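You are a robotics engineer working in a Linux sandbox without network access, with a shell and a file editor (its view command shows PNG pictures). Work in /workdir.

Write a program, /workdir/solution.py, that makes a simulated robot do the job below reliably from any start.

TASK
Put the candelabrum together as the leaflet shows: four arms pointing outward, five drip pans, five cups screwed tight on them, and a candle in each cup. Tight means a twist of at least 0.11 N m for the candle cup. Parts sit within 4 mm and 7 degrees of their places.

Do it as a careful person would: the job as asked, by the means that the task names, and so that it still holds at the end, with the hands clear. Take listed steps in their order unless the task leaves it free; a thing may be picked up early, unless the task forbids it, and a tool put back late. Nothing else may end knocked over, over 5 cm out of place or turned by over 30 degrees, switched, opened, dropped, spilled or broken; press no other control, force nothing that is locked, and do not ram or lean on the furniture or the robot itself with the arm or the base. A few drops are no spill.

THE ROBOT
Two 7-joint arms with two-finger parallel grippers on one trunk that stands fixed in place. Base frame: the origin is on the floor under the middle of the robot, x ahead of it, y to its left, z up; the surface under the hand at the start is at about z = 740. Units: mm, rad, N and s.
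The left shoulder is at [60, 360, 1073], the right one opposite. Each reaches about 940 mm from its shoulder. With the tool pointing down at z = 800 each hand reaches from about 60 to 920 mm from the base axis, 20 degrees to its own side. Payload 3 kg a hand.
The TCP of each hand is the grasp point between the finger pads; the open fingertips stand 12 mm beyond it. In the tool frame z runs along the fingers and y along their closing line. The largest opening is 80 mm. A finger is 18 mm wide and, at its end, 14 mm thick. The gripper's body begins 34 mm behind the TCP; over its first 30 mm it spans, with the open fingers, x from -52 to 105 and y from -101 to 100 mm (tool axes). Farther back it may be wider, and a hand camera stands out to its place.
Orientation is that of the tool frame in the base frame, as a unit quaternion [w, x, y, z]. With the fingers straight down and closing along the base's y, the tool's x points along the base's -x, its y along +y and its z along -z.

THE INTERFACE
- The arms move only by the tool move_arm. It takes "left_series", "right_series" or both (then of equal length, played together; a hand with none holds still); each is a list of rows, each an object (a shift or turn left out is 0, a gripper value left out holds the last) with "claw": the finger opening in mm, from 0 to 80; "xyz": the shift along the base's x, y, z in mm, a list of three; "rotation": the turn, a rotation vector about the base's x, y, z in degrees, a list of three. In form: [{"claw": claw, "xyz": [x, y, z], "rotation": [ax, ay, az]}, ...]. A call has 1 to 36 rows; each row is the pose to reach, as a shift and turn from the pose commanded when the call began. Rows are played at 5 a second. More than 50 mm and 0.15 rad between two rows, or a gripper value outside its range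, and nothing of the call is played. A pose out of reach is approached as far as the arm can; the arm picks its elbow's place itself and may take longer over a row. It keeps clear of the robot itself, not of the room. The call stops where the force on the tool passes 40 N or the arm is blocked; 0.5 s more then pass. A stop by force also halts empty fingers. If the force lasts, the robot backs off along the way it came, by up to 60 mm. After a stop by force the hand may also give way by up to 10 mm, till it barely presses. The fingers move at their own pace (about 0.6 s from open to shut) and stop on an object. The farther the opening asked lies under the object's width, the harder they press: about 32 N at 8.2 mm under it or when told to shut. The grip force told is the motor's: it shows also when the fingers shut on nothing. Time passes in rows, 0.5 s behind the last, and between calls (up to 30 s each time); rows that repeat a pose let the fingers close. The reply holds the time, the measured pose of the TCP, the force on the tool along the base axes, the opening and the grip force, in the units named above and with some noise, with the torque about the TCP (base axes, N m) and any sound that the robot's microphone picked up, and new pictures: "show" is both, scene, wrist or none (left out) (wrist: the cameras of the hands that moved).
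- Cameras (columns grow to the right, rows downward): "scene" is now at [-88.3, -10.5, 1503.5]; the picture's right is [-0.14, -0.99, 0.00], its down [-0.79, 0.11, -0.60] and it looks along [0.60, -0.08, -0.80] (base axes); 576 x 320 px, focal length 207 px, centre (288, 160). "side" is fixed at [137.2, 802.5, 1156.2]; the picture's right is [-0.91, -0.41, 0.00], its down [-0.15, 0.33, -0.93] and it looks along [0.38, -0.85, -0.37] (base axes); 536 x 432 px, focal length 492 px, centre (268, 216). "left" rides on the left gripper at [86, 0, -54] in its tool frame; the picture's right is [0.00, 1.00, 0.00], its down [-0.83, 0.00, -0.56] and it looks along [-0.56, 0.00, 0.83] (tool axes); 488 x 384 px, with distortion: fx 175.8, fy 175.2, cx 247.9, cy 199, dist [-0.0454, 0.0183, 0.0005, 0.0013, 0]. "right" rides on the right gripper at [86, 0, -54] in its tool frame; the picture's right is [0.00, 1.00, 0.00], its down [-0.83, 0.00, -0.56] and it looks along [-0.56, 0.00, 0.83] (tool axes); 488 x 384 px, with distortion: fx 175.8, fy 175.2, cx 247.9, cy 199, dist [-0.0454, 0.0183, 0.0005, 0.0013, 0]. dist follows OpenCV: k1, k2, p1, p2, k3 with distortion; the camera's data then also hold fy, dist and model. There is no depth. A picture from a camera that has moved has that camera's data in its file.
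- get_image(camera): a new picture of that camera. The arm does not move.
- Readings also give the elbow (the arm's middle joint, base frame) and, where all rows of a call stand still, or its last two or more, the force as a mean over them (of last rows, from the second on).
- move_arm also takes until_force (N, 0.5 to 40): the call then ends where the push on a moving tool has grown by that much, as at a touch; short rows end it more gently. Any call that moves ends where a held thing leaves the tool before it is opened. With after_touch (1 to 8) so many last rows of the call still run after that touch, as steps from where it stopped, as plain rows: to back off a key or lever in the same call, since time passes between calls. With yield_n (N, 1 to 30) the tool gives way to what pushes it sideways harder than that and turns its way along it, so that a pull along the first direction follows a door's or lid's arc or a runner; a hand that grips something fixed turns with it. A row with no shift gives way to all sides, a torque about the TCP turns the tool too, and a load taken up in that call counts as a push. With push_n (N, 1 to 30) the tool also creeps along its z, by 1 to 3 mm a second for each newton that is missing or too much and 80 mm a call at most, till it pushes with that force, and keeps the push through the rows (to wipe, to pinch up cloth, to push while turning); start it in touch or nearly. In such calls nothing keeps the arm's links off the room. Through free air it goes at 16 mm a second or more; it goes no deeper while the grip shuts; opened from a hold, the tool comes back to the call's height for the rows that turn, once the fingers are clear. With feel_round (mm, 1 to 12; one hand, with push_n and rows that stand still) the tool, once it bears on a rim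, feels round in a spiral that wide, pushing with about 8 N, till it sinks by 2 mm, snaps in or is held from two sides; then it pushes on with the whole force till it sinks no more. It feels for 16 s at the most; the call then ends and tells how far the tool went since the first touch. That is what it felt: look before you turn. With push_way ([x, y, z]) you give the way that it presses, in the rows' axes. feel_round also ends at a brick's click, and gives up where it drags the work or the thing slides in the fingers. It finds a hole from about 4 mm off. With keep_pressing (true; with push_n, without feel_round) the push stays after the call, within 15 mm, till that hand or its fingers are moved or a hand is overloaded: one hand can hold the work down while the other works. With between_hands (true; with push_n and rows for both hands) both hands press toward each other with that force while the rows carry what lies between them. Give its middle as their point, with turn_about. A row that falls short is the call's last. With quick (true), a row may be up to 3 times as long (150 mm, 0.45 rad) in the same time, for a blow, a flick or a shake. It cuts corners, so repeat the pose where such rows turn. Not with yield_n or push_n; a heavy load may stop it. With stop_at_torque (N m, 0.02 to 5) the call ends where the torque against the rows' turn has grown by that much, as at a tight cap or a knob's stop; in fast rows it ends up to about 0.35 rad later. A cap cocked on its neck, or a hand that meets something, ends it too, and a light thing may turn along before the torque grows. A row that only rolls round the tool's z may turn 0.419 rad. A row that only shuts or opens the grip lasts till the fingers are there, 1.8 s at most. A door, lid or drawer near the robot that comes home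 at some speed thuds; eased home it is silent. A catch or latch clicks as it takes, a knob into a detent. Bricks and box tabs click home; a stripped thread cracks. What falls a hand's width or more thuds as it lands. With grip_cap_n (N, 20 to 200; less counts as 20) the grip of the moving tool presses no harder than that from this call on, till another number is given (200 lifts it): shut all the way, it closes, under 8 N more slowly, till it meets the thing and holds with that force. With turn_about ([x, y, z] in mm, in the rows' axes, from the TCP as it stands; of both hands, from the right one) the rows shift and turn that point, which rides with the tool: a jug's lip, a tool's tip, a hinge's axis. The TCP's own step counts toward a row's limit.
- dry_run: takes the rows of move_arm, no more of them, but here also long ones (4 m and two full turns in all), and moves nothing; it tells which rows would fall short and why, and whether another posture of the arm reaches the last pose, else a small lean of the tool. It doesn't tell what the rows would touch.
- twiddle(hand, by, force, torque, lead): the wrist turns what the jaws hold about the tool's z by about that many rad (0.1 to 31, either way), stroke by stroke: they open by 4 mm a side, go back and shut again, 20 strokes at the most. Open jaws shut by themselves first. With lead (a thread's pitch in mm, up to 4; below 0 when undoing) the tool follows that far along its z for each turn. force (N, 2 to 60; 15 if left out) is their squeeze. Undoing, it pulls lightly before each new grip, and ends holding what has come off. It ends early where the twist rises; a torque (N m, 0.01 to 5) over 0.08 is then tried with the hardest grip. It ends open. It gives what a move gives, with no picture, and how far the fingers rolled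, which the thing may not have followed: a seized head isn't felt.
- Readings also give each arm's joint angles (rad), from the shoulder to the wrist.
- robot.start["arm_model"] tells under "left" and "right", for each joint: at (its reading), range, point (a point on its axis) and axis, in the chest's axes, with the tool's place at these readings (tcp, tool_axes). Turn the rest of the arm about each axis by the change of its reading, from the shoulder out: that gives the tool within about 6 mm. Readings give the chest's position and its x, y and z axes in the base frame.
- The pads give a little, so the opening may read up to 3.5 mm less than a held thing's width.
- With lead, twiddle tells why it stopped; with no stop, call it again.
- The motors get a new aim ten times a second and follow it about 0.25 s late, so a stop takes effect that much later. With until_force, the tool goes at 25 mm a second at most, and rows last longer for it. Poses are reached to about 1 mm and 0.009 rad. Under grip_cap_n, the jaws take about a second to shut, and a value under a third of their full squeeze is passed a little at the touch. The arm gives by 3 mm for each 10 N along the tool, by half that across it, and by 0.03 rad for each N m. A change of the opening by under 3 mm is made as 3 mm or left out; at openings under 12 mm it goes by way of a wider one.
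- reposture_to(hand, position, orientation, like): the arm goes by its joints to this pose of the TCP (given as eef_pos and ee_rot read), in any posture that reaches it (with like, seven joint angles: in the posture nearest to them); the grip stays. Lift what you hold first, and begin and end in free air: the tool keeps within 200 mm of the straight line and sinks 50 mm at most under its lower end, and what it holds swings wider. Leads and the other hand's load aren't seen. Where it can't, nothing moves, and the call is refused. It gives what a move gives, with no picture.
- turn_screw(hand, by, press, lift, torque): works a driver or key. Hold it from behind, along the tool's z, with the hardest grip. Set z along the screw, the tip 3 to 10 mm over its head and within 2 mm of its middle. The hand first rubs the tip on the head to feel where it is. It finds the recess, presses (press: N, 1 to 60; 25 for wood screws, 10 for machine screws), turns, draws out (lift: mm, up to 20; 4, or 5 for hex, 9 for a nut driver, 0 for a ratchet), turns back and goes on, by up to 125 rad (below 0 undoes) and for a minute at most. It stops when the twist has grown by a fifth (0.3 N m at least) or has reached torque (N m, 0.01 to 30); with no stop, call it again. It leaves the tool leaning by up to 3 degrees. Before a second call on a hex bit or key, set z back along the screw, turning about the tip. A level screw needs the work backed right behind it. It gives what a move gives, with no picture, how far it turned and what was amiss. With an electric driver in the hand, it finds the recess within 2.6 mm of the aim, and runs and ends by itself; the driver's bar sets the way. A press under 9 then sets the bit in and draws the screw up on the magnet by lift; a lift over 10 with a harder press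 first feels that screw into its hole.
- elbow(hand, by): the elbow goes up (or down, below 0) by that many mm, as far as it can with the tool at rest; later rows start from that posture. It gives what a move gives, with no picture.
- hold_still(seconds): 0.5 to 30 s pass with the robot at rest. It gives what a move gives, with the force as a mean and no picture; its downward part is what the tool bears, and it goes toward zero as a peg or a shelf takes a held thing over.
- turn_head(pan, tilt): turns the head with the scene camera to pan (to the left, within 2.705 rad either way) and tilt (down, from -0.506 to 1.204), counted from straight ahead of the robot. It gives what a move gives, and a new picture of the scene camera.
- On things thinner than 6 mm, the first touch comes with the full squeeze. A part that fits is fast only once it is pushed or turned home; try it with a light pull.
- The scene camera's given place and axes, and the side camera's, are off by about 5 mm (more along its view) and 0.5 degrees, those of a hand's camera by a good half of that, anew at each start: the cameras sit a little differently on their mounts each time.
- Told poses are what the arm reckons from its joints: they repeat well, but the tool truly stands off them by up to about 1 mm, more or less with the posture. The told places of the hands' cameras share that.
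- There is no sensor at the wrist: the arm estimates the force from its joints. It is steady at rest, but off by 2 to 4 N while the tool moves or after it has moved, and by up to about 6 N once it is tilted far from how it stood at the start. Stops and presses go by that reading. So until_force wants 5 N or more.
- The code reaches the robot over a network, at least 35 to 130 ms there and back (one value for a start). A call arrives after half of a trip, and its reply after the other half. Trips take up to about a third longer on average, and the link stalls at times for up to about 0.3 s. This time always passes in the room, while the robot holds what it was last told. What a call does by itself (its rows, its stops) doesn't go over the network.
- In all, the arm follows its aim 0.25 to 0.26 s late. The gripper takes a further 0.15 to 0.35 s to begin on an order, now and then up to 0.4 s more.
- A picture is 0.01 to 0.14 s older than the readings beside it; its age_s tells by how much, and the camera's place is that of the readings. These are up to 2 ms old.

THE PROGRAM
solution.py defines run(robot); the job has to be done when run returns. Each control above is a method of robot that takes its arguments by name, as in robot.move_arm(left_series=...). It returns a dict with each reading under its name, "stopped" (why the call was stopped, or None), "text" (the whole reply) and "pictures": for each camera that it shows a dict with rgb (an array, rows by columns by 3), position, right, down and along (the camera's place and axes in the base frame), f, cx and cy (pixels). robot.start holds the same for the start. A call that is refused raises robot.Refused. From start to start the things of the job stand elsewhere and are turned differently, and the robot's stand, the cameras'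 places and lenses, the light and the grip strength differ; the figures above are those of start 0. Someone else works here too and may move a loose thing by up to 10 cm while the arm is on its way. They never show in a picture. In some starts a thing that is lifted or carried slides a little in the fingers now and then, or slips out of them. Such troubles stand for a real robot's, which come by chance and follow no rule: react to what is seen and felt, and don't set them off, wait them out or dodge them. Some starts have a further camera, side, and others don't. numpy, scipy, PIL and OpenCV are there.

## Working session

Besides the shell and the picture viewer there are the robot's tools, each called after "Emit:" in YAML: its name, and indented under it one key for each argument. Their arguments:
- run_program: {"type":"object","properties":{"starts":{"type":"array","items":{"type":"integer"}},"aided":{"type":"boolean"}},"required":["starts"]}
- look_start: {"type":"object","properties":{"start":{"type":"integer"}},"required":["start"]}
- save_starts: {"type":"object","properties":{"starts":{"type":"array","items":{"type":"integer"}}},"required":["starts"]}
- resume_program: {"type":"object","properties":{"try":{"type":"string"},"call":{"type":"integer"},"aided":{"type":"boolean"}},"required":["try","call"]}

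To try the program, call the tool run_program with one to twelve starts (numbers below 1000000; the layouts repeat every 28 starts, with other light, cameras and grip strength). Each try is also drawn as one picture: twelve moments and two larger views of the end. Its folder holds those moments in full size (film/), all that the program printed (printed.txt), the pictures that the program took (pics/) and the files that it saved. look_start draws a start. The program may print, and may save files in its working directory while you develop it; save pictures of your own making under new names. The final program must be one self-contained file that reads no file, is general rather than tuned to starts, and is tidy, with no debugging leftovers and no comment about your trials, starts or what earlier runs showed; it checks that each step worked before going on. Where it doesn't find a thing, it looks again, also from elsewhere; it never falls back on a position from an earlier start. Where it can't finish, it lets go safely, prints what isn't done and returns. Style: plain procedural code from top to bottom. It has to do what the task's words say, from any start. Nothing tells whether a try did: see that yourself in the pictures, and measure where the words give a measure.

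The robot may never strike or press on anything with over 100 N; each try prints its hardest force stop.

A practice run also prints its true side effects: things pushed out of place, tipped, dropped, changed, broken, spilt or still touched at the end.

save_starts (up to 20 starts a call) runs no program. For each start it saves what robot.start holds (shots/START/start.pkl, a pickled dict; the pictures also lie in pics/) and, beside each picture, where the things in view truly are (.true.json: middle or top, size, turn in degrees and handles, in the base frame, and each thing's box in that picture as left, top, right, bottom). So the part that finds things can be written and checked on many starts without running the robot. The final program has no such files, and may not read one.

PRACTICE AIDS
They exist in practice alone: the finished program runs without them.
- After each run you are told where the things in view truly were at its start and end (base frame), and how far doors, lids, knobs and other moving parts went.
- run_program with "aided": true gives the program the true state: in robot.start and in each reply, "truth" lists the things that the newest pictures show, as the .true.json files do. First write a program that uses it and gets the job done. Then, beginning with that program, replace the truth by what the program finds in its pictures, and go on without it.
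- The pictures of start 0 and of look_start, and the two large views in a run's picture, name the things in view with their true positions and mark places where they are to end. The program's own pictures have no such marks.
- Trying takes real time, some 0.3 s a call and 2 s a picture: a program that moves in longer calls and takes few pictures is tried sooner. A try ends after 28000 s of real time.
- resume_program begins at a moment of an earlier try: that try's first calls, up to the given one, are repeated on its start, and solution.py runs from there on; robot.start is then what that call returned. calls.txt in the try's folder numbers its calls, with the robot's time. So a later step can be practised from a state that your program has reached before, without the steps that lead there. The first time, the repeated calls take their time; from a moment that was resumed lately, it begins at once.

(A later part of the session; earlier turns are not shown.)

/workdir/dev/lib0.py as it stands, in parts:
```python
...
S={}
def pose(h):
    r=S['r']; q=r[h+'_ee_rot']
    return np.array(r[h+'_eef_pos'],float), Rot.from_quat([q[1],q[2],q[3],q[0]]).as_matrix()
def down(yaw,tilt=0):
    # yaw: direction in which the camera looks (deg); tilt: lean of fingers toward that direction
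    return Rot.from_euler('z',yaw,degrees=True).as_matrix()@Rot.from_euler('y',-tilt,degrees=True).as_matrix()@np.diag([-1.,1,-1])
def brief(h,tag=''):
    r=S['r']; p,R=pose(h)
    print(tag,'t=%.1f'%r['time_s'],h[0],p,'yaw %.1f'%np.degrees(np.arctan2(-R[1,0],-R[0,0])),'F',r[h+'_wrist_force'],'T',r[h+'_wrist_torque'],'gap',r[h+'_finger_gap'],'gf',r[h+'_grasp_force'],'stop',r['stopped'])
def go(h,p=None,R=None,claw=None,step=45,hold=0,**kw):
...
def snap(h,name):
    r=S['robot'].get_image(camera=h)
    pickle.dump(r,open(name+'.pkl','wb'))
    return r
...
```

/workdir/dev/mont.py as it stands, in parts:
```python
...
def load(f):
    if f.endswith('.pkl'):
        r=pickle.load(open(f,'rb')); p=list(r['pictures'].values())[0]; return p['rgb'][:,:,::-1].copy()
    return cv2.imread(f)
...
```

View /workdir/view/a.png

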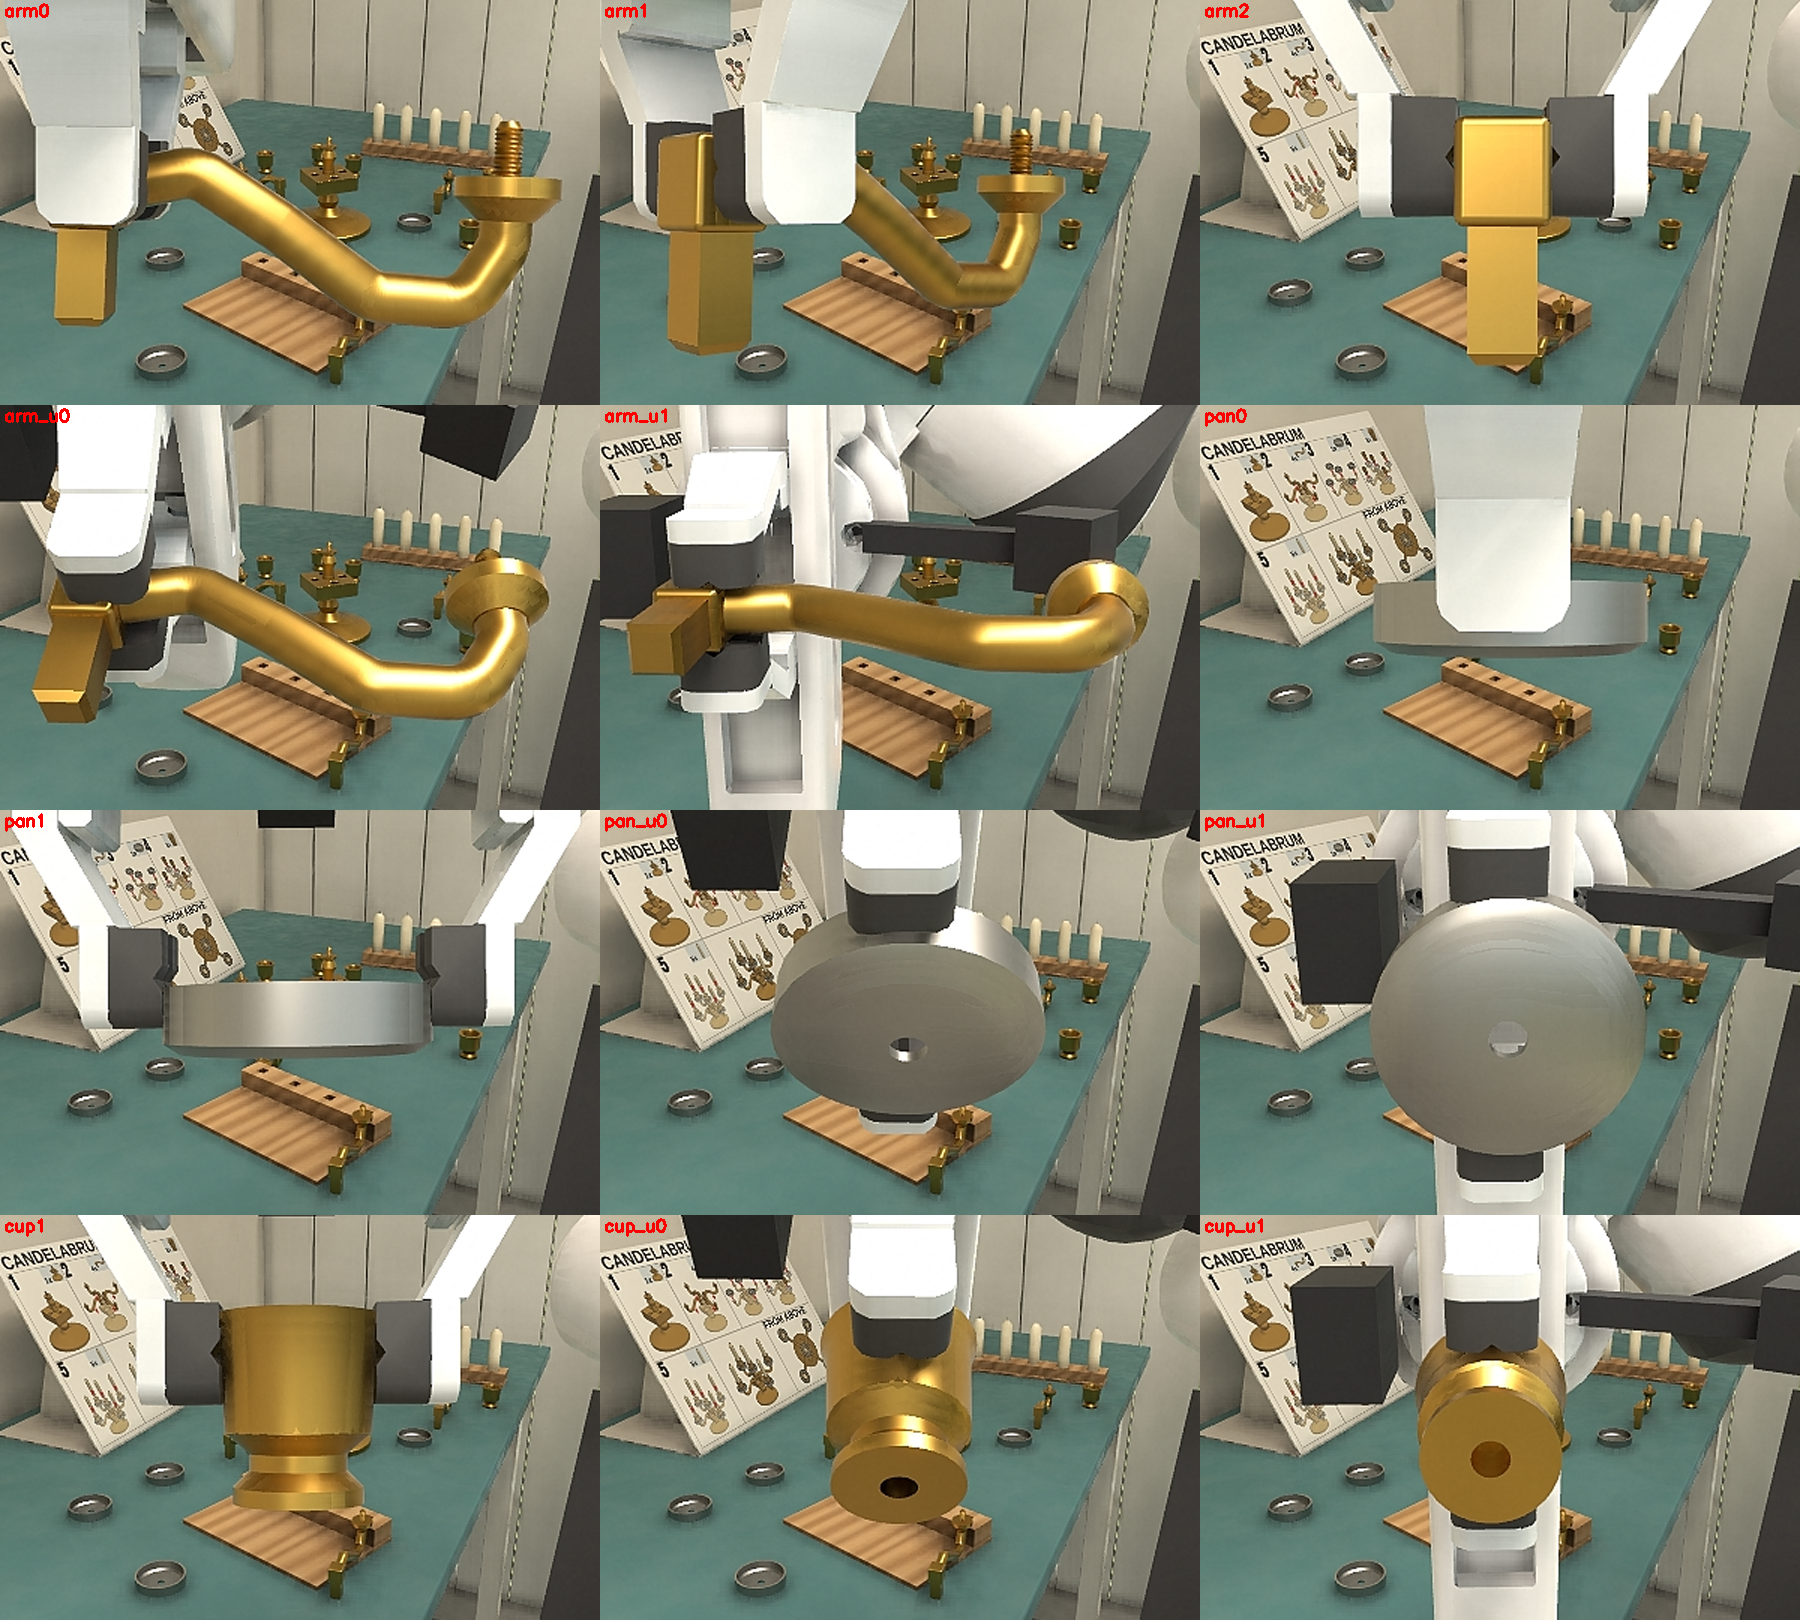

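View /workdir/view/b.png

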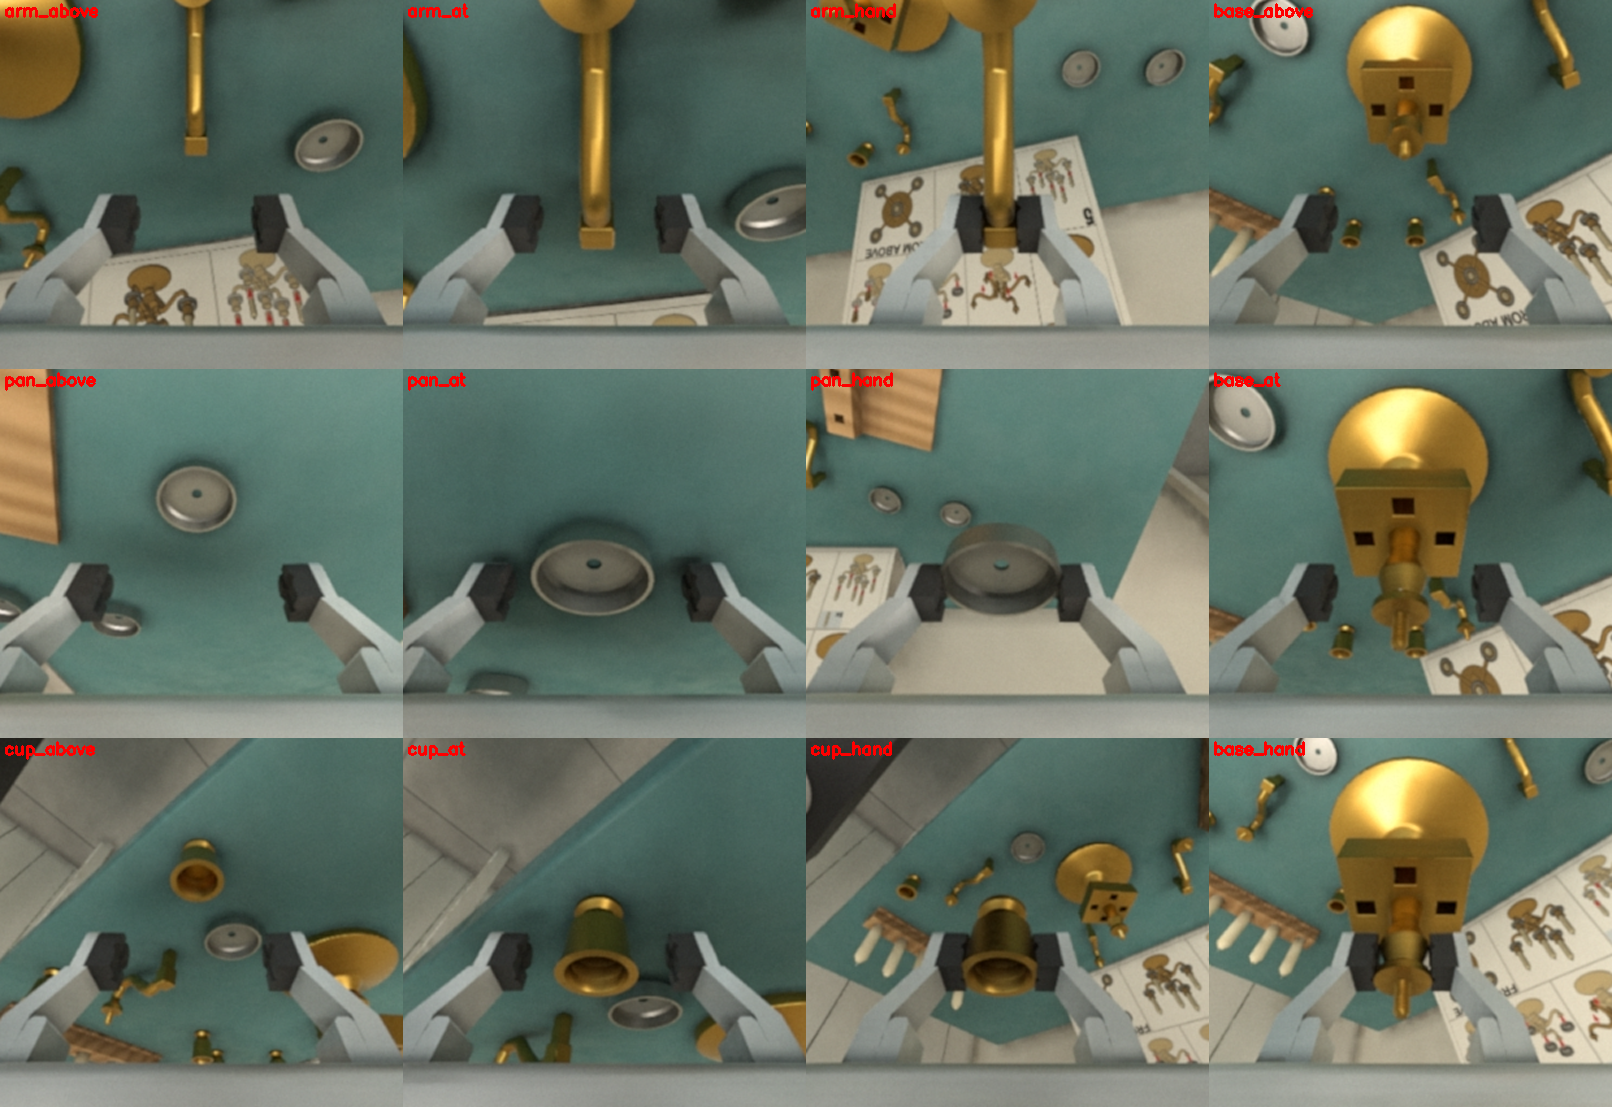

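```bash
cd /workdir && cat >> dev/lib0.py <<'E'
def extra():
    print('   |',' | '.join(l for l in S['r']['text'].split('\n') if not l.startswith(('left_','right_','chest','head','time_s'))))
def fine(h,p,R,n=3):
    for i in range(n):
        go(h,p,R,hold=1); q,Q=pose(h); print('      err',np.round(q-p,2),np.round(np.degrees(Rot.from_matrix(Q@R.T).as_rotvec()),2))
def rel(h,rows,**kw):
    S['r']=S['robot'].move_arm(**{h+'_series':[{'xyz':list(map(float,r))} for r in rows]},**kw); brief(h,str(kw)); extra()
def pick(h,p,R,op,name):
    p=np.array(p,float); q,_=pose(h)
    go(h,[q[0],q[1],max(q[2],980)])
    go(h,[p[0],p[1],980],R,claw=op)
    go(h,p+[0,0,50],R); go(h,p,R,step=15); fine(h,p,R,1)
    go(h,claw=0,hold=3); brief(h,'gripped '+name); snap(h,name+'_grip')
    go(h,p+[0,0,40],R,step=10); brief(h); go(h,[p[0],p[1],1000],R)
def truth(name,near):
    r=S['robot'].get_image(camera='side')
    for t in r['truth']:
        if name in t['name'] and np.hypot(*(np.array(t['centre'][:2])-near[:2]))<60: print('   TRUTH',t['name'],t['centre'],t['yaw'],t['tilt'],t['foot_top_z'])
def insert(h,p,R,above,name,push=10):
    p=np.array(p,float)
    go(h,[p[0],p[1],1000],R); go(h,p+[0,0,above+30],R); go(h,p+[0,0,above],R,step=10); fine(h,p+[0,0,above],R)
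    snap(h,name+'_over'); truth(name,p)
    rel(h,[[0,0,-z] for z in np.arange(2,above+6,2)],until_force=7); truth(name,p)
    rel(h,[[0,0,0]]*3,push_n=push,feel_round=4,push_way=[0,0,-1]); truth(name,p); snap(h,name+'_in')
E
cat dev/lib0.py > solution.py; cat >> solution.py <<'E'
def u(a): return np.array([np.cos(np.radians(a)),np.sin(np.radians(a)),0])
def run(robot):
    S['robot']=robot; S['r']=robot.start
    B=np.array([494.8,-100.6,0])
    h='left'
    go('right',[450,-420,1080])
    pick(h,np.array([551,19,774])-45.6*u(164),down(-16,12),45,'arm')
    insert(h,B+22*u(135)+[0,0,838],down(-45,10),26,'arm')
    go(h,claw=35,hold=2); p,R=pose(h); go(h,p+[0,0,40],step=15); go(h,p+[0,0,140]); truth('arm',p)
    pick(h,[513,296,755],down(-20,-15),75,'pan')
    insert(h,B+110*u(135)+[0,0,853],down(-45,-15),18,'pan',8)
    go(h,claw=70,hold=2); p,R=pose(h); go(h,p+[0,0,40],step=15); snap(h,'pan_on'); go(h,p+[0,0,140]); truth('pan',p)
    go(h,[450,400,1050],down(0))
    h='right'
    pick(h,[615,-356,766],down(0),55,'cup')
    insert(h,[p[0],p[1],867],down(-30),18,'cup',8)
    for i in range(3):
        S['r']=robot.twiddle(hand=h,by=20,force=20,torque=0.2,lead=1.0); brief(h,'twiddle'); extra(); truth('cup',p); print(S['r'][h+'_joint angles'])
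    go(h,claw=55,hold=2); p,R=pose(h); go(h,p+[0,0,40],step=15); snap(h,'cup_on'); go(h,p+[0,0,140]); truth('',p)
    pick(h,[542,-466,815],down(90),50,'candle')
    insert(h,[p[0],p[1],925],down(-30),26,'candle',12)
    go(h,claw=55,hold=2); p,R=pose(h); go(h,p+[0,0,40],step=15); snap(h,'candle_on'); go(h,p+[0,0,140]); truth('',p)
E
```

```text
(no output)
```

Emit:
run_program:
  starts: [0]
  aided: true

```text
start 0: the program ran to its end; ended at 270 s after 115 calls; force stops 0; side effects: none; picture: runs/005_start0/film.png
truly, at the start (base frame, mm): candelabrum arm middle [551.0, 19.0, 761.0], turned 164.0 degrees; candelabrum arm middle [646.0, -182.0, 761.0], turned -19.0 degrees; candelabrum arm middle [349.0, 202.0, 766.0], turned -86.0 degrees; candelabrum arm middle [366.0, -260.0, 761.0], turned -87.0 degrees; drip pan middle [670.0, 209.0, 746.0], turned 144.0 degrees; short candle middle [330.0, -471.0, 790.0], turned -89.0 degrees; drip pan middle [394.0, 363.0, 746.0], turned -18.0 degrees; short candle middle [383.0, -469.0, 790.0], turned -89.0 degrees; drip pan middle [381.0, -150.0, 746.0], turned 98.0 degrees; short candle middle [436.0, -468.0, 790.0], turned -89.0 degrees; drip pan middle [513.0, 296.0, 746.0], turned 72.0 degrees; short candle middle [489.0, -467.0, 790.0], turned -89.0 degrees; drip pan middle [641.0, 97.0, 746.0], turned 6.0 degrees; short candle middle [542.0, -466.0, 790.0], turned -89.0 degrees; candle cup middle [296.0, -116.0, 756.0], turned -146.0 degrees; candle cup middle [615.0, -356.0, 756.0], turned 118.0 degrees
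truly, at the end (base frame, mm): candelabrum arm middle [447.0, -51.0, 824.0], turned 132.0 degrees; candelabrum arm middle [646.0, -182.0, 761.0], turned -19.0 degrees; candelabrum arm middle [349.0, 202.0, 766.0], turned -86.0 degrees; candelabrum arm middle [366.0, -260.0, 761.0], turned -87.0 degrees; drip pan middle [670.0, 209.0, 746.0], turned 144.0 degrees; short candle middle [330.0, -471.0, 790.0], turned -89.0 degrees; drip pan middle [394.0, 363.0, 746.0], turned -18.0 degrees; short candle middle [383.0, -469.0, 790.0], turned -89.0 degrees; drip pan middle [381.0, -150.0, 746.0], turned 98.0 degrees; short candle middle [436.0, -468.0, 790.0], turned -89.0 degrees; drip pan middle [418.0, -20.0, 840.0], turned 47.0 degrees; short candle middle [489.0, -467.0, 790.0], turned -89.0 degrees; drip pan middle [641.0, 97.0, 746.0], turned 6.0 degrees; short candle middle [417.0, -19.0, 896.0], turned 155.0 degrees; candle cup middle [296.0, -116.0, 756.0], turned -146.0 degrees; candle cup middle [418.0, -20.0, 853.0], turned 87.0 degrees
.7] yaw 36.0 F [0.5, -1.9, -0.7] T [0.28, -0.03, -0.09] gap 42.6 gf 0.0 stop the twist at the wrist rose to the torque asked for
   | fingers rolled: 2.356 | strokes: 3 | stopped: the twist at the wrist rose to the torque asked for
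   TRUTH candle cup [418.0, -20.0, 853.0] 87.0 1 [836.0, 869.0]
[0.403, 0.218, 0.342, 2.426, -0.168, 0.508, 0.257]
twiddle t=219.1 r [418.4 -19.6 866.6] yaw 9.5 F [-0.5, -2.0, -1.5] T [0.39, 0.07, -0.18] gap 44.9 gf 0.1 stop the twist at the wrist rose to the torque asked for
   | fingers rolled: 0.384 | strokes: 2 | stopped: the twist at the wrist rose to the torque asked for
   TRUTH candle cup [418.0, -20.0, 853.0] 87.0 1 [836.0, 869.0]
[0.469, 0.208, 0.279, 2.424, -0.141, 0.511, 0.7]
   TRUTH candelabrum arm [447.0, -52.0, 824.0] 133.0 1 [800.0, 848.0]
   TRUTH drip pan [418.0, -20.0, 840.0] 47.0 1 [834.0, 847.0]
   TRUTH candle cup [418.0, -20.0, 853.0] 87.0 1 [836.0, 869.0]
      err [-0.2  0.2 -0.6] [-0.16 -0.16  0.16]
gripped candle t=231.8 r [ 541.7 -465.8  814.4] yaw 90.2 F [-0.4, -2.3, 0.0] T [0.3, 0.0, -0.11] gap 20.1 gf 32.2 stop None
 t=233.4 r [ 542.2 -465.7  854.9] yaw 89.8 F [-0.6, -1.4, -1.7] T [0.28, -0.04, -0.21] gap 20.1 gf 32.2 stop None
      err [ 0.2  0.6 -0.3] [-0.12 -0.44  0.09]
      err [ 0.2 -0.8 -0.2] [-0.08  0.14  0.09]
      err [ 0.3  0.2 -0.3] [-0.08  0.14  0.09]
   TRUTH short candle [419.0, -19.0, 926.0] 151.0 0 [881.0, 971.0]
   TRUTH candle cup [418.0, -20.0, 853.0] 87.0 1 [836.0, 869.0]
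{'until_force': 7} t=247.3 r [418.  -19.  921.2] yaw -29.9 F [1.5, -2.2, -0.1] T [0.36, 0.27, 0.12] gap 20.1 gf 32.2 stop None
   | right joints allow a turn about the tool's z of: [0.698, -5.585]
   TRUTH short candle [418.0, -19.0, 897.0] 151.0 0 [852.0, 942.0]
   TRUTH candle cup [418.0, -20.0, 853.0] 87.0 1 [836.0, 869.0]
{'push_n': 12, 'feel_round': 4, 'push_way': [0, 0, -1]} t=264.5 r [415.1 -20.1 918.7] yaw -31.0 F [-0.2, -2.4, 7.8] T [0.35, -0.15, -0.06] gap 19.8 gf 32.1 stop None
   | right joints allow a turn about the tool's z of: [0.698, -5.061] | the right tool went since the first touch: [-3.1, -1.8, -1.4]
   TRUTH short candle [416.0, -20.0, 895.0] 155.0 1 [850.0, 940.0]
   TRUTH candle cup [417.0, -20.0, 851.0] 87.0 2 [834.0, 868.0]
   TRUTH candelabrum arm [447.0, -51.0, 824.0] 132.0 1 [800.0, 848.0]
   TRUTH drip pan [418.0, -20.0, 840.0] 47.0 1 [834.0, 847.0]
   TRUTH short candle [417.0, -19.0, 896.0] 155.0 1 [851.0, 942.0]
   TRUTH candle cup [418.0, -20.0, 853.0] 87.0 1 [836.0, 869.0]
```

```bash
cd /workdir; d=$(ls -d runs/* | tail -1); cat $d/printed.txt
```

```text
      err [0.17 0.27 0.  ] [ 0.01 -0.17  0.28]
gripped arm t=9.5 l [595.    6.7 774. ] yaw -15.7 F [-0.4, 1.4, 2.5] T [-0.16, -0.23, 0.04] gap 13.9 gf 32.0 stop None
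 t=11.1 l [594.5   5.8 814.3] yaw -16.3 F [-1.4, 1.2, -1.2] T [-0.2, -0.21, 0.04] gap 13.9 gf 32.0 stop None
      err [ 0.46  0.54 -0.2 ] [-0.   -0.05  0.27]
      err [ 0.36 -0.46 -0.2 ] [-0.   -0.05  0.27]
      err [-0.64 -0.26  0.5 ] [-0.12 -0.14 -0.2 ]
   TRUTH candelabrum arm [446.0, -52.0, 853.0] 135.0 1 [830.0, 876.0]
{'until_force': 7} t=21.2 l [478.9 -85.2 856.1] yaw -45.2 F [1.7, -0.3, -1.6] T [-0.03, -0.01, 0.03] gap 13.9 gf 32.1 stop stopped in row 7 (left hand): the force on the tool changed by as much as was asked; the commanded pose now lies on the row's line, as far along as the tool got
   | left joints allow a turn about the tool's z of: [4.363, -2.793] | stopped in row 7 (left hand): the force on the tool changed by as much as was asked; the commanded pose now lies on the row's line, as far along as the tool got
   TRUTH candelabrum arm [446.0, -52.0, 845.0] 135.0 1 [822.0, 868.0]
{'push_n': 10, 'feel_round': 4, 'push_way': [0, 0, -1]} t=24.7 l [480.3 -86.1 835.9] yaw -45.1 F [1.9, 1.4, 1.2] T [-0.1, 0.2, 0.01] gap 13.9 gf 32.2 stop stopped in row 3 (left hand): it sank and bears again, or is held from two sides; the commanded pose is now the measured one
   | left joints allow a turn about the tool's z of: [4.363, -2.793] | the left tool went since the first touch: [1.2, -1.0, -20.1] | stopped in row 3 (left hand): it sank and bears again, or is held from two sides; the commanded pose is now the measured one
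   TRUTH candelabrum arm [448.0, -53.0, 825.0] 135.0 0 [802.0, 848.0]
   TRUTH candelabrum arm [447.0, -53.0, 824.0] 135.0 1 [800.0, 848.0]
      err [0.5 0.1 0.5] [ 0.04 -0.08  0.14]
gripped pan t=39.0 l [513.4 296.2 755.3] yaw -19.8 F [0.1, 0.5, 0.8] T [0.02, -0.08, 0.09] gap 49.2 gf 32.2 stop None
 t=40.4 l [512.9 296.2 795.2] yaw -20.1 F [-0.8, -0.7, 0.5] T [0.13, -0.13, -0.16] gap 49.2 gf 32.4 stop None
      err [ 0.08 -0.08 -0.3 ] [ 0.28 -0.17 -0.25]
      err [-0.82  0.02  0.8 ] [-0.31  0.04  0.33]
      err [-0.02  0.02 -0.3 ] [ 0.29 -0.18 -0.15]
   TRUTH drip pan [417.0, -22.0, 861.0] 46.0 0 [855.0, 867.0]
{'until_force': 7} t=52.5 l [418.1 -22.6 849.8] yaw -45.0 F [-1.1, 0.1, 5.7] T [0.01, -0.17, -0.03] gap 49.2 gf 31.8 stop None
   | left joints allow a turn about the tool's z of: [4.363, -2.094]
   TRUTH drip pan [418.0, -22.0, 840.0] 46.0 0 [834.0, 846.0]
{'push_n': 8, 'feel_round': 4, 'push_way': [0, 0, -1]} t=69.5 l [418.9 -19.8 847.2] yaw -45.0 F [-1.1, 0.7, 8.2] T [-0.07, -0.07, 0.1] gap 49.2 gf 32.3 stop None
   | left joints allow a turn about the tool's z of: [4.363, -2.094] | the left tool went since the first touch: [1.1, 2.9, -2.1]
   TRUTH drip pan [419.0, -19.0, 839.0] 47.0 2 [832.0, 846.0]
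   TRUTH drip pan [419.0, -20.0, 840.0] 48.0 1 [834.0, 847.0]
      err [-0.3 -0.1  0.4] [0. 0. 0.]
gripped cup t=85.5 r [ 614.9 -355.9  766.6] yaw -0.0 F [-2.0, -1.7, -0.9] T [0.29, -0.18, -0.15] gap 28.7 gf 31.3 stop None
 t=86.9 r [ 614.5 -356.   805.7] yaw -0.0 F [-0.3, -1.8, -2.0] T [0.34, 0.13, -0.21] gap 28.7 gf 31.8 stop None
      err [ 0.5 -0.2  0.1] [-0.06 -0.22 -0.02]
      err [-0.3  0.9  0. ] [-0.02  0.36 -0.02]
      err [ 0.3 -0.8 -0.4] [-0.06 -0.22 -0.02]
   TRUTH candle cup [419.0, -21.0, 874.0] 87.0 0 [858.0, 891.0]
{'until_force': 7} t=99.1 r [418.4 -19.9 865.9] yaw -29.8 F [-1.1, -1.1, -0.3] T [0.18, -0.06, 0.14] gap 28.7 gf 32.2 stop stopped in row 11 (right hand): the force on the tool changed by as much as was asked; the commanded pose now lies on the row's line, as far along as the tool got
   | right joints allow a turn about the tool's z of: [0.698, -5.585] | stopped in row 11 (right hand): the force on the tool changed by as much as was asked; the commanded pose now lies on the row's line, as far along as the tool got
   TRUTH candle cup [419.0, -20.0, 856.0] 87.0 1 [839.0, 872.0]
{'push_n': 8, 'feel_round': 4, 'push_way': [0, 0, -1]} t=116.3 r [416.9 -18.6 863.6] yaw -32.5 F [2.1, -6.8, 6.1] T [0.24, -0.07, -0.23] gap 28.4 gf 31.7 stop None
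   | right joints allow a turn about the tool's z of: [0.698, -5.76] | the right tool went since the first touch: [-1.4, 1.4, -2.1]
   TRUTH candle cup [418.0, -19.0, 854.0] 83.0 3 [836.0, 871.0]
twiddle t=180.0 r [417.2 -19.7 864.8] yaw -52.6 F [-0.5, -2.3, -0.2] T [0.43, 0.02, -0.11] gap 44.6 gf 0.1 stop None
   | fingers rolled: 16.057 | strokes: 6
   TRUTH candle cup [418.0, -20.0, 853.0] -122.0 1 [836.0, 870.0]
[0.606, 0.206, 0.148, 2.426, -0.091, 0.51, 1.749]
twiddle t=205.4 r [417.5 -19.3 864.7] yaw 36.0 F [0.5, -1.9, -0.7] T [0.28, -0.03, -0.09] gap 42.6 gf 0.0 stop the twist at the wrist rose to the torque asked for
   | fingers rolled: 2.356 | strokes: 3 | stopped: the twist at the wrist rose to the torque asked for
   TRUTH candle cup [418.0, -20.0, 853.0] 87.0 1 [836.0, 869.0]
[0.403, 0.218, 0.342, 2.426, -0.168, 0.508, 0.257]
twiddle t=219.1 r [418.4 -19.6 866.6] yaw 9.5 F [-0.5, -2.0, -1.5] T [0.39, 0.07, -0.18] gap 44.9 gf 0.1 stop the twist at the wrist rose to the torque asked for
   | fingers rolled: 0.384 | strokes: 2 | stopped: the twist at the wrist rose to the torque asked for
   TRUTH candle cup [418.0, -20.0, 853.0] 87.0 1 [836.0, 869.0]
[0.469, 0.208, 0.279, 2.424, -0.141, 0.511, 0.7]
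   TRUTH candelabrum arm [447.0, -52.0, 824.0] 133.0 1 [800.0, 848.0]
   TRUTH drip pan [418.0, -20.0, 840.0] 47.0 1 [834.0, 847.0]
   TRUTH candle cup [418.0, -20.0, 853.0] 87.0 1 [836.0, 869.0]
      err [-0.2  0.2 -0.6] [-0.16 -0.16  0.16]
gripped candle t=231.8 r [ 541.7 -465.8  814.4] yaw 90.2 F [-0.4, -2.3, 0.0] T [0.3, 0.0, -0.11] gap 20.1 gf 32.2 stop None
 t=233.4 r [ 542.2 -465.7  854.9] yaw 89.8 F [-0.6, -1.4, -1.7] T [0.28, -0.04, -0.21] gap 20.1 gf 32.2 stop None
      err [ 0.2  0.6 -0.3] [-0.12 -0.44  0.09]
      err [ 0.2 -0.8 -0.2] [-0.08  0.14  0.09]
      err [ 0.3  0.2 -0.3] [-0.08  0.14  0.09]
   TRUTH short candle [419.0, -19.0, 926.0] 151.0 0 [881.0, 971.0]
   TRUTH candle cup [418.0, -20.0, 853.0] 87.0 1 [836.0, 869.0]
{'until_force': 7} t=247.3 r [418.  -19.  921.2] yaw -29.9 F [1.5, -2.2, -0.1] T [0.36, 0.27, 0.12] gap 20.1 gf 32.2 stop None
   | right joints allow a turn about the tool's z of: [0.698, -5.585]
   TRUTH short candle [418.0, -19.0, 897.0] 151.0 0 [852.0, 942.0]
   TRUTH candle cup [418.0, -20.0, 853.0] 87.0 1 [836.0, 869.0]
{'push_n': 12, 'feel_round': 4, 'push_way': [0, 0, -1]} t=264.5 r [415.1 -20.1 918.7] yaw -31.0 F [-0.2, -2.4, 7.8] T [0.35, -0.15, -0.06] gap 19.8 gf 32.1 stop None
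   | right joints allow a turn about the tool's z of: [0.698, -5.061] | the right tool went since the first touch: [-3.1, -1.8, -1.4]
   TRUTH short candle [416.0, -20.0, 895.0] 155.0 1 [850.0, 940.0]
   TRUTH candle cup [417.0, -20.0, 851.0] 87.0 2 [834.0, 868.0]
   TRUTH candelabrum arm [447.0, -51.0, 824.0] 132.0 1 [800.0, 848.0]
   TRUTH drip pan [418.0, -20.0, 840.0] 47.0 1 [834.0, 847.0]
   TRUTH short candle [417.0, -19.0, 896.0] 155.0 1 [851.0, 942.0]
   TRUTH candle cup [418.0, -20.0, 853.0] 87.0 1 [836.0, 869.0]
```

```bash
cd /workdir && cat dev/lib0.py > solution.py; cat >> solution.py <<'E'
def run(robot):
    S['robot']=robot; S['r']=robot.start
    h='right'
    cmd,R=pose(h)
    def mv(d,n=1,hold=0,**kw):
        nonlocal cmd
        d=np.array(d,float)
        S['r']=robot.move_arm(right_series=[{'xyz':(d*min(1,i/n)).tolist()} for i in range(1,n+1+hold)],**kw)
        cmd=cmd+d; r=S['r']
        print(d,n,hold,'t %.2f'%r['time_s'],'err',np.round(pose(h)[0]-cmd,2),r[h+'_ee_rot'],r[h+'_wrist_force'])
    mv([-20,-30,-100],3); mv([0,0,0]); mv([0,0,0]); mv([0,0,0],1,5)
    for i in range(2):
        S['r']=robot.hold_still(seconds=1); print('still',np.round(pose(h)[0]-cmd,2),S['r'][h+'_wrist_force'])
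    for ax in range(2):
        for s in [1,-1]:
            for i in range(6): mv(np.eye(3)[ax]*0.3*s)
    for i in range(8): mv([0,0,-3])
    for i in range(3): mv([0,0,3])
    for i in range(4): mv([0,0,-10],4,until_force=7)
    for i in range(2): mv([0,0,10],4); mv([0,0,-10],4)
E
```

```text
(no output)
```

Emit:
run_program:
  starts: [1]
  aided: true

```text
start 1: the program ran to its end; ended at 48 s after 49 calls; force stops 0; side effects: none; picture: runs/006_start1/film.png
truly, at the start (base frame, mm): candelabrum arm middle [420.0, -278.0, 761.0], turned -44.0 degrees; candelabrum arm middle [570.0, -315.0, 761.0], turned 18.0 degrees; candelabrum arm middle [436.0, 140.0, 761.0], turned 21.0 degrees; candelabrum arm middle [764.0, -107.0, 761.0], turned 141.0 degrees; drip pan middle [471.0, -98.0, 746.0], turned 170.0 degrees; short candle middle [479.0, -502.0, 790.0], turned -86.0 degrees; drip pan middle [510.0, 260.0, 746.0], turned 61.0 degrees; short candle middle [531.0, -498.0, 790.0], turned -86.0 degrees; drip pan middle [698.0, 192.0, 746.0], turned -106.0 degrees; short candle middle [584.0, -495.0, 790.0], turned -86.0 degrees; drip pan middle [791.0, 92.0, 746.0], turned 88.0 degrees; short candle middle [637.0, -491.0, 790.0], turned -86.0 degrees; drip pan middle [690.0, 302.0, 746.0], turned -136.0 degrees; short candle middle [690.0, -487.0, 790.0], turned -86.0 degrees; candle cup middle [607.0, -630.0, 756.0], turned 55.0 degrees; candle cup middle [488.0, -165.0, 756.0], turned 34.0 degrees
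truly, at the end (base frame, mm): candelabrum arm middle [420.0, -278.0, 761.0], turned -44.0 degrees; candelabrum arm middle [570.0, -315.0, 761.0], turned 18.0 degrees; candelabrum arm middle [436.0, 140.0, 761.0], turned 21.0 degrees; candelabrum arm middle [764.0, -107.0, 761.0], turned 141.0 degrees; drip pan middle [471.0, -98.0, 746.0], turned 170.0 degrees; short candle middle [479.0, -502.0, 790.0], turned -86.0 degrees; drip pan middle [510.0, 260.0, 746.0], turned 61.0 degrees; short candle middle [531.0, -498.0, 790.0], turned -86.0 degrees; drip pan middle [698.0, 192.0, 746.0], turned -106.0 degrees; short candle middle [584.0, -495.0, 790.0], turned -86.0 degrees; drip pan middle [791.0, 92.0, 746.0], turned 88.0 degrees; short candle middle [637.0, -491.0, 790.0], turned -86.0 degrees; drip pan middle [690.0, 302.0, 746.0], turned -136.0 degrees; short candle middle [690.0, -487.0, 790.0], turned -86.0 degrees; candle cup middle [607.0, -630.0, 756.0], turned 55.0 degrees; candle cup middle [488.0, -165.0, 756.0], turned 34.0 degrees
[0.  0.3 0. ] 1 0 t 20.10 err [ 0. -0. -0.] [0.0, 0.0, 1.0, 0.0] [1.0, -2.7, 2.1]
[0.  0.3 0. ] 1 0 t 21.00 err [ 0.  -0.3 -0. ] [0.0, 0.0, 1.0, 0.0] [1.1, -2.6, 2.1]
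[0.  0.3 0. ] 1 0 t 21.80 err [ 0.   0.5 -0.1] [0.0, 0.0, 1.0, 0.0] [0.8, -3.2, 1.8]
[0.  0.3 0. ] 1 0 t 22.60 err [ 0.   0.1 -0.1] [0.0, 0.0, 1.0, 0.0] [0.8, -3.1, 1.9]
[-0.  -0.3 -0. ] 1 0 t 23.40 err [ 0.   0.4 -0.1] [0.0, 0.0, 1.0, 0.0] [0.7, -3.2, 1.9]
[-0.  -0.3 -0. ] 1 0 t 24.30 err [ 0.   0.7 -0.1] [0.0, 0.0, 1.0, 0.0] [0.7, -3.1, 1.8]
[-0.  -0.3 -0. ] 1 0 t 25.10 err [ 0.  -0.1 -0.2] [0.0, 0.0, 1.0, 0.0] [0.6, -2.9, 2.5]
[-0.  -0.3 -0. ] 1 0 t 25.90 err [ 0.   0.3 -0.2] [0.0, 0.0, 1.0, 0.0] [0.7, -2.9, 2.5]
[-0.  -0.3 -0. ] 1 0 t 26.80 err [ 0.   0.6 -0.2] [0.0, 0.0, 1.0, 0.0] [0.7, -2.8, 2.6]
[-0.  -0.3 -0. ] 1 0 t 27.60 err [-0.2 -0.4 -0.2] [0.0, 0.0, 1.0, 0.0] [1.1, -1.9, 2.6]
[ 0.  0. -3.] 1 0 t 28.40 err [-0.1 -0.2 -0. ] [0.0, 0.0, 1.0, 0.0] [2.4, -1.7, 2.3]
[ 0.  0. -3.] 1 0 t 29.20 err [ 0.1  0.  -0. ] [0.001, 0.0, 1.0, 0.0] [2.7, -2.4, 2.7]
[ 0.  0. -3.] 1 0 t 30.10 err [-0.2 -0.3 -0.3] [0.0, 0.0, 1.0, 0.0] [2.4, -2.6, 1.8]
[ 0.  0. -3.] 1 0 t 30.90 err [-0.2 -0.4 -0.3] [0.0, 0.0, 1.0, 0.0] [2.5, -2.8, 2.0]
[ 0.  0. -3.] 1 0 t 31.70 err [-0.1 -0.4  0.5] [0.0, 0.0, 1.0, 0.0] [2.8, -2.6, 2.6]
[ 0.  0. -3.] 1 0 t 32.70 err [ 0.1 -0.2 -0. ] [0.0, 0.0, 1.0, 0.0] [2.3, -2.7, 1.4]
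[ 0.  0. -3.] 1 0 t 33.50 err [ 0.2 -0.2 -0.4] [0.0, 0.0, 1.0, 0.0] [2.0, -2.7, 0.6]
[ 0.  0. -3.] 1 0 t 34.40 err [ 0.2 -0.3 -0. ] [0.0, 0.0, 1.0, 0.0] [1.7, -2.1, 1.0]
[0. 0. 3.] 1 0 t 35.20 err [ 0.2 -0.1 -0. ] [0.001, 0.0, 1.0, 0.0] [0.8, -1.2, 0.6]
[0. 0. 3.] 1 0 t 36.00 err [ 0.2 -0.4 -0.1] [0.001, 0.0, 1.0, 0.0] [1.2, -1.4, -0.5]
[0. 0. 3.] 1 0 t 36.80 err [ 0.  -0.5  0.4] [0.0, 0.0, 1.0, 0.0] [1.2, -1.0, -0.3]
[  0.   0. -10.] 4 0 t 38.30 err [ 0.  -0.2  0.2] [0.0, 0.0, 1.0, 0.0] [1.9, -0.3, 1.7]
[  0.   0. -10.] 4 0 t 39.70 err [ 0.5 -0.6  0.3] [0.0, 0.0, 1.0, 0.0] [1.2, 0.3, 1.6]
[  0.   0. -10.] 4 0 t 41.10 err [ 0.1 -0.2 -0.1] [0.001, 0.0, 1.0, 0.0] [0.9, 1.3, 1.7]
[  0.   0. -10.] 4 0 t 42.60 err [-0.1 -0.2 -0.1] [0.0, 0.0, 1.0, 0.0] [0.5, 0.2, 0.8]
[ 0.  0. 10.] 4 0 t 44.00 err [-0.1 -0.3 -0.5] [0.0, 0.0, 1.0, 0.0] [-0.5, 0.5, -1.7]
[  0.   0. -10.] 4 0 t 45.40 err [-0.2 -0.1  0.1] [0.0, 0.0, 1.0, 0.0] [-0.3, 0.2, 2.2]
[ 0.  0. 10.] 4 0 t 46.80 err [ 0.1 -0.1 -0.1] [0.001, 0.0, 1.0, 0.0] [0.0, 0.2, -1.0]
[  0.   0. -10.] 4 0 t 48.20 err [ 0.1 -0.1 -0.6] [0.0, 0.0, 1.0, 0.0] [-1.0, -0.5, 0.3]
```

```bash
cd /workdir; d=$(ls -d runs/* | tail -1); head -22 $d/printed.txt; cat > dev/c.py <<'E'
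import pickle,numpy as np,cv2
ims=[]
for s in range(8):
    d=pickle.load(open(f'shots/{s}/start.pkl','rb'))
    for h in ['left','right']:
        p=d['pictures'][h]
        print(s,h,np.round(p['position']-d[h+'_eef_pos'],1),d[h+'_ee_rot'],p['along'],p['right'],p['f'],p['cx'],p['dist'])
        im=cv2.resize(p['rgb'][240:320,110:390,::-1],None,fx=3,fy=3,interpolation=cv2.INTER_CUBIC)
        for x in (177,320): cv2.line(im,((x-110)*3,0),((x-110)*3,240),(0,0,255),1)
        cv2.line(im,(0,36),(840,36),(0,0,255),1)
        ims.append(im[:200])
cv2.imwrite('view/a.png',np.vstack([np.hstack(ims[i:i+2]) for i in range(0,10,2)]))
E
python3 dev/c.py
```

```text
[ -20.  -30. -100.] 3 0 t 1.20 err [-0.5  0.  -0.3] [0.001, 0.001, 1.0, 0.0] [0.6, -0.8, 0.9]
[0. 0. 0.] 1 0 t 2.00 err [-0.3 -0.1 -0. ] [0.0, 0.0, 1.0, 0.0] [0.8, -0.7, 0.8]
[0. 0. 0.] 1 0 t 2.80 err [-0.3 -0.1 -0.1] [0.0, 0.0, 1.0, 0.0] [0.9, -0.7, 0.7]
[0. 0. 0.] 1 5 t 4.60 err [-0.3 -0.1 -0.1] [0.0, 0.0, 1.0, 0.0] [0.9, -0.7, 0.7]
still [-0.3 -0.1 -0. ] [0.9, -0.7, 0.8]
still [-0.3 -0.1 -0.1] [0.8, -0.7, 0.7]
[0.3 0.  0. ] 1 0 t 8.70 err [-0.6 -0.1 -0. ] [0.0, 0.0, 1.0, 0.0] [0.9, -0.7, 0.8]
[0.3 0.  0. ] 1 0 t 9.50 err [ 0.2 -0.3 -0. ] [0.0, 0.0, 1.0, 0.0] [0.6, -1.6, 0.8]
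[0.3 0.  0. ] 1 0 t 10.30 err [-0.1 -0.3  0.2] [0.0, 0.0, 1.0, 0.0] [0.5, -1.6, 0.9]
[0.3 0.  0. ] 1 0 t 11.10 err [-0.4 -0.3  0.1] [0.0, 0.0, 1.0, 0.0] [0.5, -1.6, 0.9]
[0.3 0.  0. ] 1 0 t 11.90 err [ 0.1 -0.4 -0.1] [0.0, 0.0, 1.0, 0.0] [-0.2, -1.4, 1.5]
[0.3 0.  0. ] 1 0 t 12.80 err [-0.1 -0.4  0.1] [0.0, 0.0, 1.0, 0.0] [-0.1, -1.4, 1.4]
[-0.3 -0.  -0. ] 1 0 t 13.60 err [ 0.2 -0.4 -0. ] [0.0, 0.0, 1.0, 0.0] [-0.2, -1.4, 1.3]
[-0.3 -0.  -0. ] 1 0 t 14.40 err [ 0.5 -0.4 -0. ] [0.0, 0.0, 1.0, 0.0] [0.0, -1.5, 1.4]
[-0.3 -0.  -0. ] 1 0 t 15.20 err [-0.1 -0.1 -0. ] [0.001, 0.0, 1.0, 0.0] [0.0, -1.6, 1.5]
[-0.3 -0.  -0. ] 1 0 t 16.00 err [ 0.2 -0.2 -0.1] [0.0, 0.0, 1.0, 0.0] [0.1, -1.5, 1.3]
[-0.3 -0.  -0. ] 1 0 t 16.90 err [ 0.5 -0.2 -0.1] [0.0, 0.0, 1.0, 0.0] [-0.1, -1.5, 1.5]
[-0.3 -0.  -0. ] 1 0 t 17.70 err [0.  0.  0.1] [0.001, 0.0, 1.0, 0.0] [1.2, -2.3, 1.2]
[0.  0.3 0. ] 1 0 t 18.50 err [-0.1 -0.3 -0. ] [0.0, 0.0, 1.0, 0.0] [1.2, -2.2, 1.4]
[0.  0.3 0. ] 1 0 t 19.30 err [ 0.   0.4 -0. ] [0.0, 0.0, 1.0, 0.0] [1.1, -2.6, 2.0]
[0.  0.3 0. ] 1 0 t 20.10 err [ 0. -0. -0.] [0.0, 0.0, 1.0, 0.0] [1.0, -2.7, 2.1]
[0.  0.3 0. ] 1 0 t 21.00 err [ 0.  -0.3 -0. ] [0.0, 0.0, 1.0, 0.0] [1.1, -2.6, 2.1]
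0 left [-87.2  -0.5  54.1] [0.0, 0.0, 1.0, 0.0] [ 0.562  -0.0018 -0.8271] [ 7.0e-04  1.0e+00 -1.6e-03] 175.8 247.9 [-0.0454  0.0183  0.0005  0.0013  0.    ]
0 right [-85.7   1.2  54.8] [0.0, 0.0, 1.0, 0.0] [ 0.5617 -0.0015 -0.8274] [ 4.0e-04  1.0e+00 -1.6e-03] 175.8 247.9 [-0.0454  0.0183  0.0005  0.0013  0.    ]
1 left [-86.8  -0.6  54.4] [0.0, 0.0, 1.0, 0.0] [ 0.5627  0.0012 -0.8266] [-2.3e-03  1.0e+00 -1.0e-04] 175.8 247.9 [-0.0454  0.0183  0.0005  0.0013  0.    ]
1 right [-85.9   1.2  54.5] [0.0, 0.0, 1.0, 0.0] [ 5.628e-01  3.000e-04 -8.266e-01] [-7.e-04  1.e+00 -0.e+00] 175.8 247.9 [-0.0454  0.0183  0.0005  0.0013  0.    ]
2 left [-87.2  -0.3  54.3] [0.0, 0.0, 1.0, 0.0] [ 0.5613  0.001  -0.8277] [-2.7e-03  1.0e+00 -6.0e-04] 175.8 247.9 [-0.0454  0.0183  0.0005  0.0013  0.    ]
2 right [-85.8   1.2  54.8] [0.001, 0.0, 1.0, 0.0] [ 0.5625  0.0014 -0.8269] [-2.e-03  1.e+00  3.e-04] 175.8 247.9 [-0.0454  0.0183  0.0005  0.0013  0.    ]
3 left [-86.7  -0.3  54.2] [0.0, 0.0, 1.0, 0.0] [ 5.631e-01 -3.000e-04 -8.263e-01] [1.7e-03 1.0e+00 8.0e-04] 175.8 247.9 [-0.0454  0.0183  0.0005  0.0013  0.    ]
3 right [-85.6   0.9  55. ] [-0.001, -0.001, 1.0, 0.0] [ 5.617e-01  2.000e-04 -8.273e-01] [-4.e-04  1.e+00 -1.e-04] 175.8 247.9 [-0.0454  0.0183  0.0005  0.0013  0.    ]
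4 left [-87.   -0.3  54.3] [0.0, 0.0, 1.0, 0.0] [ 0.562  -0.0014 -0.8271] [ 0.0011  1.     -0.001 ] 175.8 247.9 [-0.0454  0.0183  0.0005  0.0013  0.    ]
4 right [-85.8   1.3  54.6] [0.0, 0.0, 1.0, 0.0] [ 0.5619 -0.0016 -0.8273] [ 0.0011  1.     -0.0012] 175.8 247.9 [-0.0454  0.0183  0.0005  0.0013  0.    ]
5 left [-87.1  -0.5  54.2] [0.0, 0.0, 1.0, 0.0] [ 5.626e-01  1.000e-04 -8.266e-01] [-0.e+00  1.e+00  1.e-04] 175.8 247.9 [-0.0454  0.0183  0.0005  0.0013  0.    ]
5 right [-84.6   1.4  53.3] [-0.001, 0.001, 1.0, 0.0] [ 0.561  -0.0018 -0.8278] [ 0.0015  1.     -0.0011] 175.8 247.9 [-0.0454  0.0183  0.0005  0.0013  0.    ]
6 left [-87.2  -0.5  54.1] [0.001, 0.002, 1.0, 0.001] [ 0.5642 -0.0019 -0.8257] [4.e-03 1.e+00 4.e-04] 175.8 247.9 [-0.0454  0.0183  0.0005  0.0013  0.    ]
6 right [-85.5   1.4  54.7] [0.0, 0.0, 1.0, 0.0] [ 0.563  -0.0014 -0.8264] [ 1.2e-03  1.0e+00 -8.0e-04] 175.8 247.9 [-0.0454  0.0183  0.0005  0.0013  0.    ]
7 left [-87.   -0.4  53.9] [0.0, 0.0, 1.0, 0.0] [ 0.5608  0.0011 -0.828 ] [-1.8e-03  1.0e+00  1.0e-04] 175.8 247.9 [-0.0454  0.0183  0.0005  0.0013  0.    ]
7 right [-85.7   1.2  54.9] [0.0, 0.0, 1.0, 0.0] [ 5.603e-01  4.000e-04 -8.283e-01] [-5.e-04  1.e+00  3.e-04] 175.8 247.9 [-0.0454  0.0183  0.0005  0.0013  0.    ]
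```

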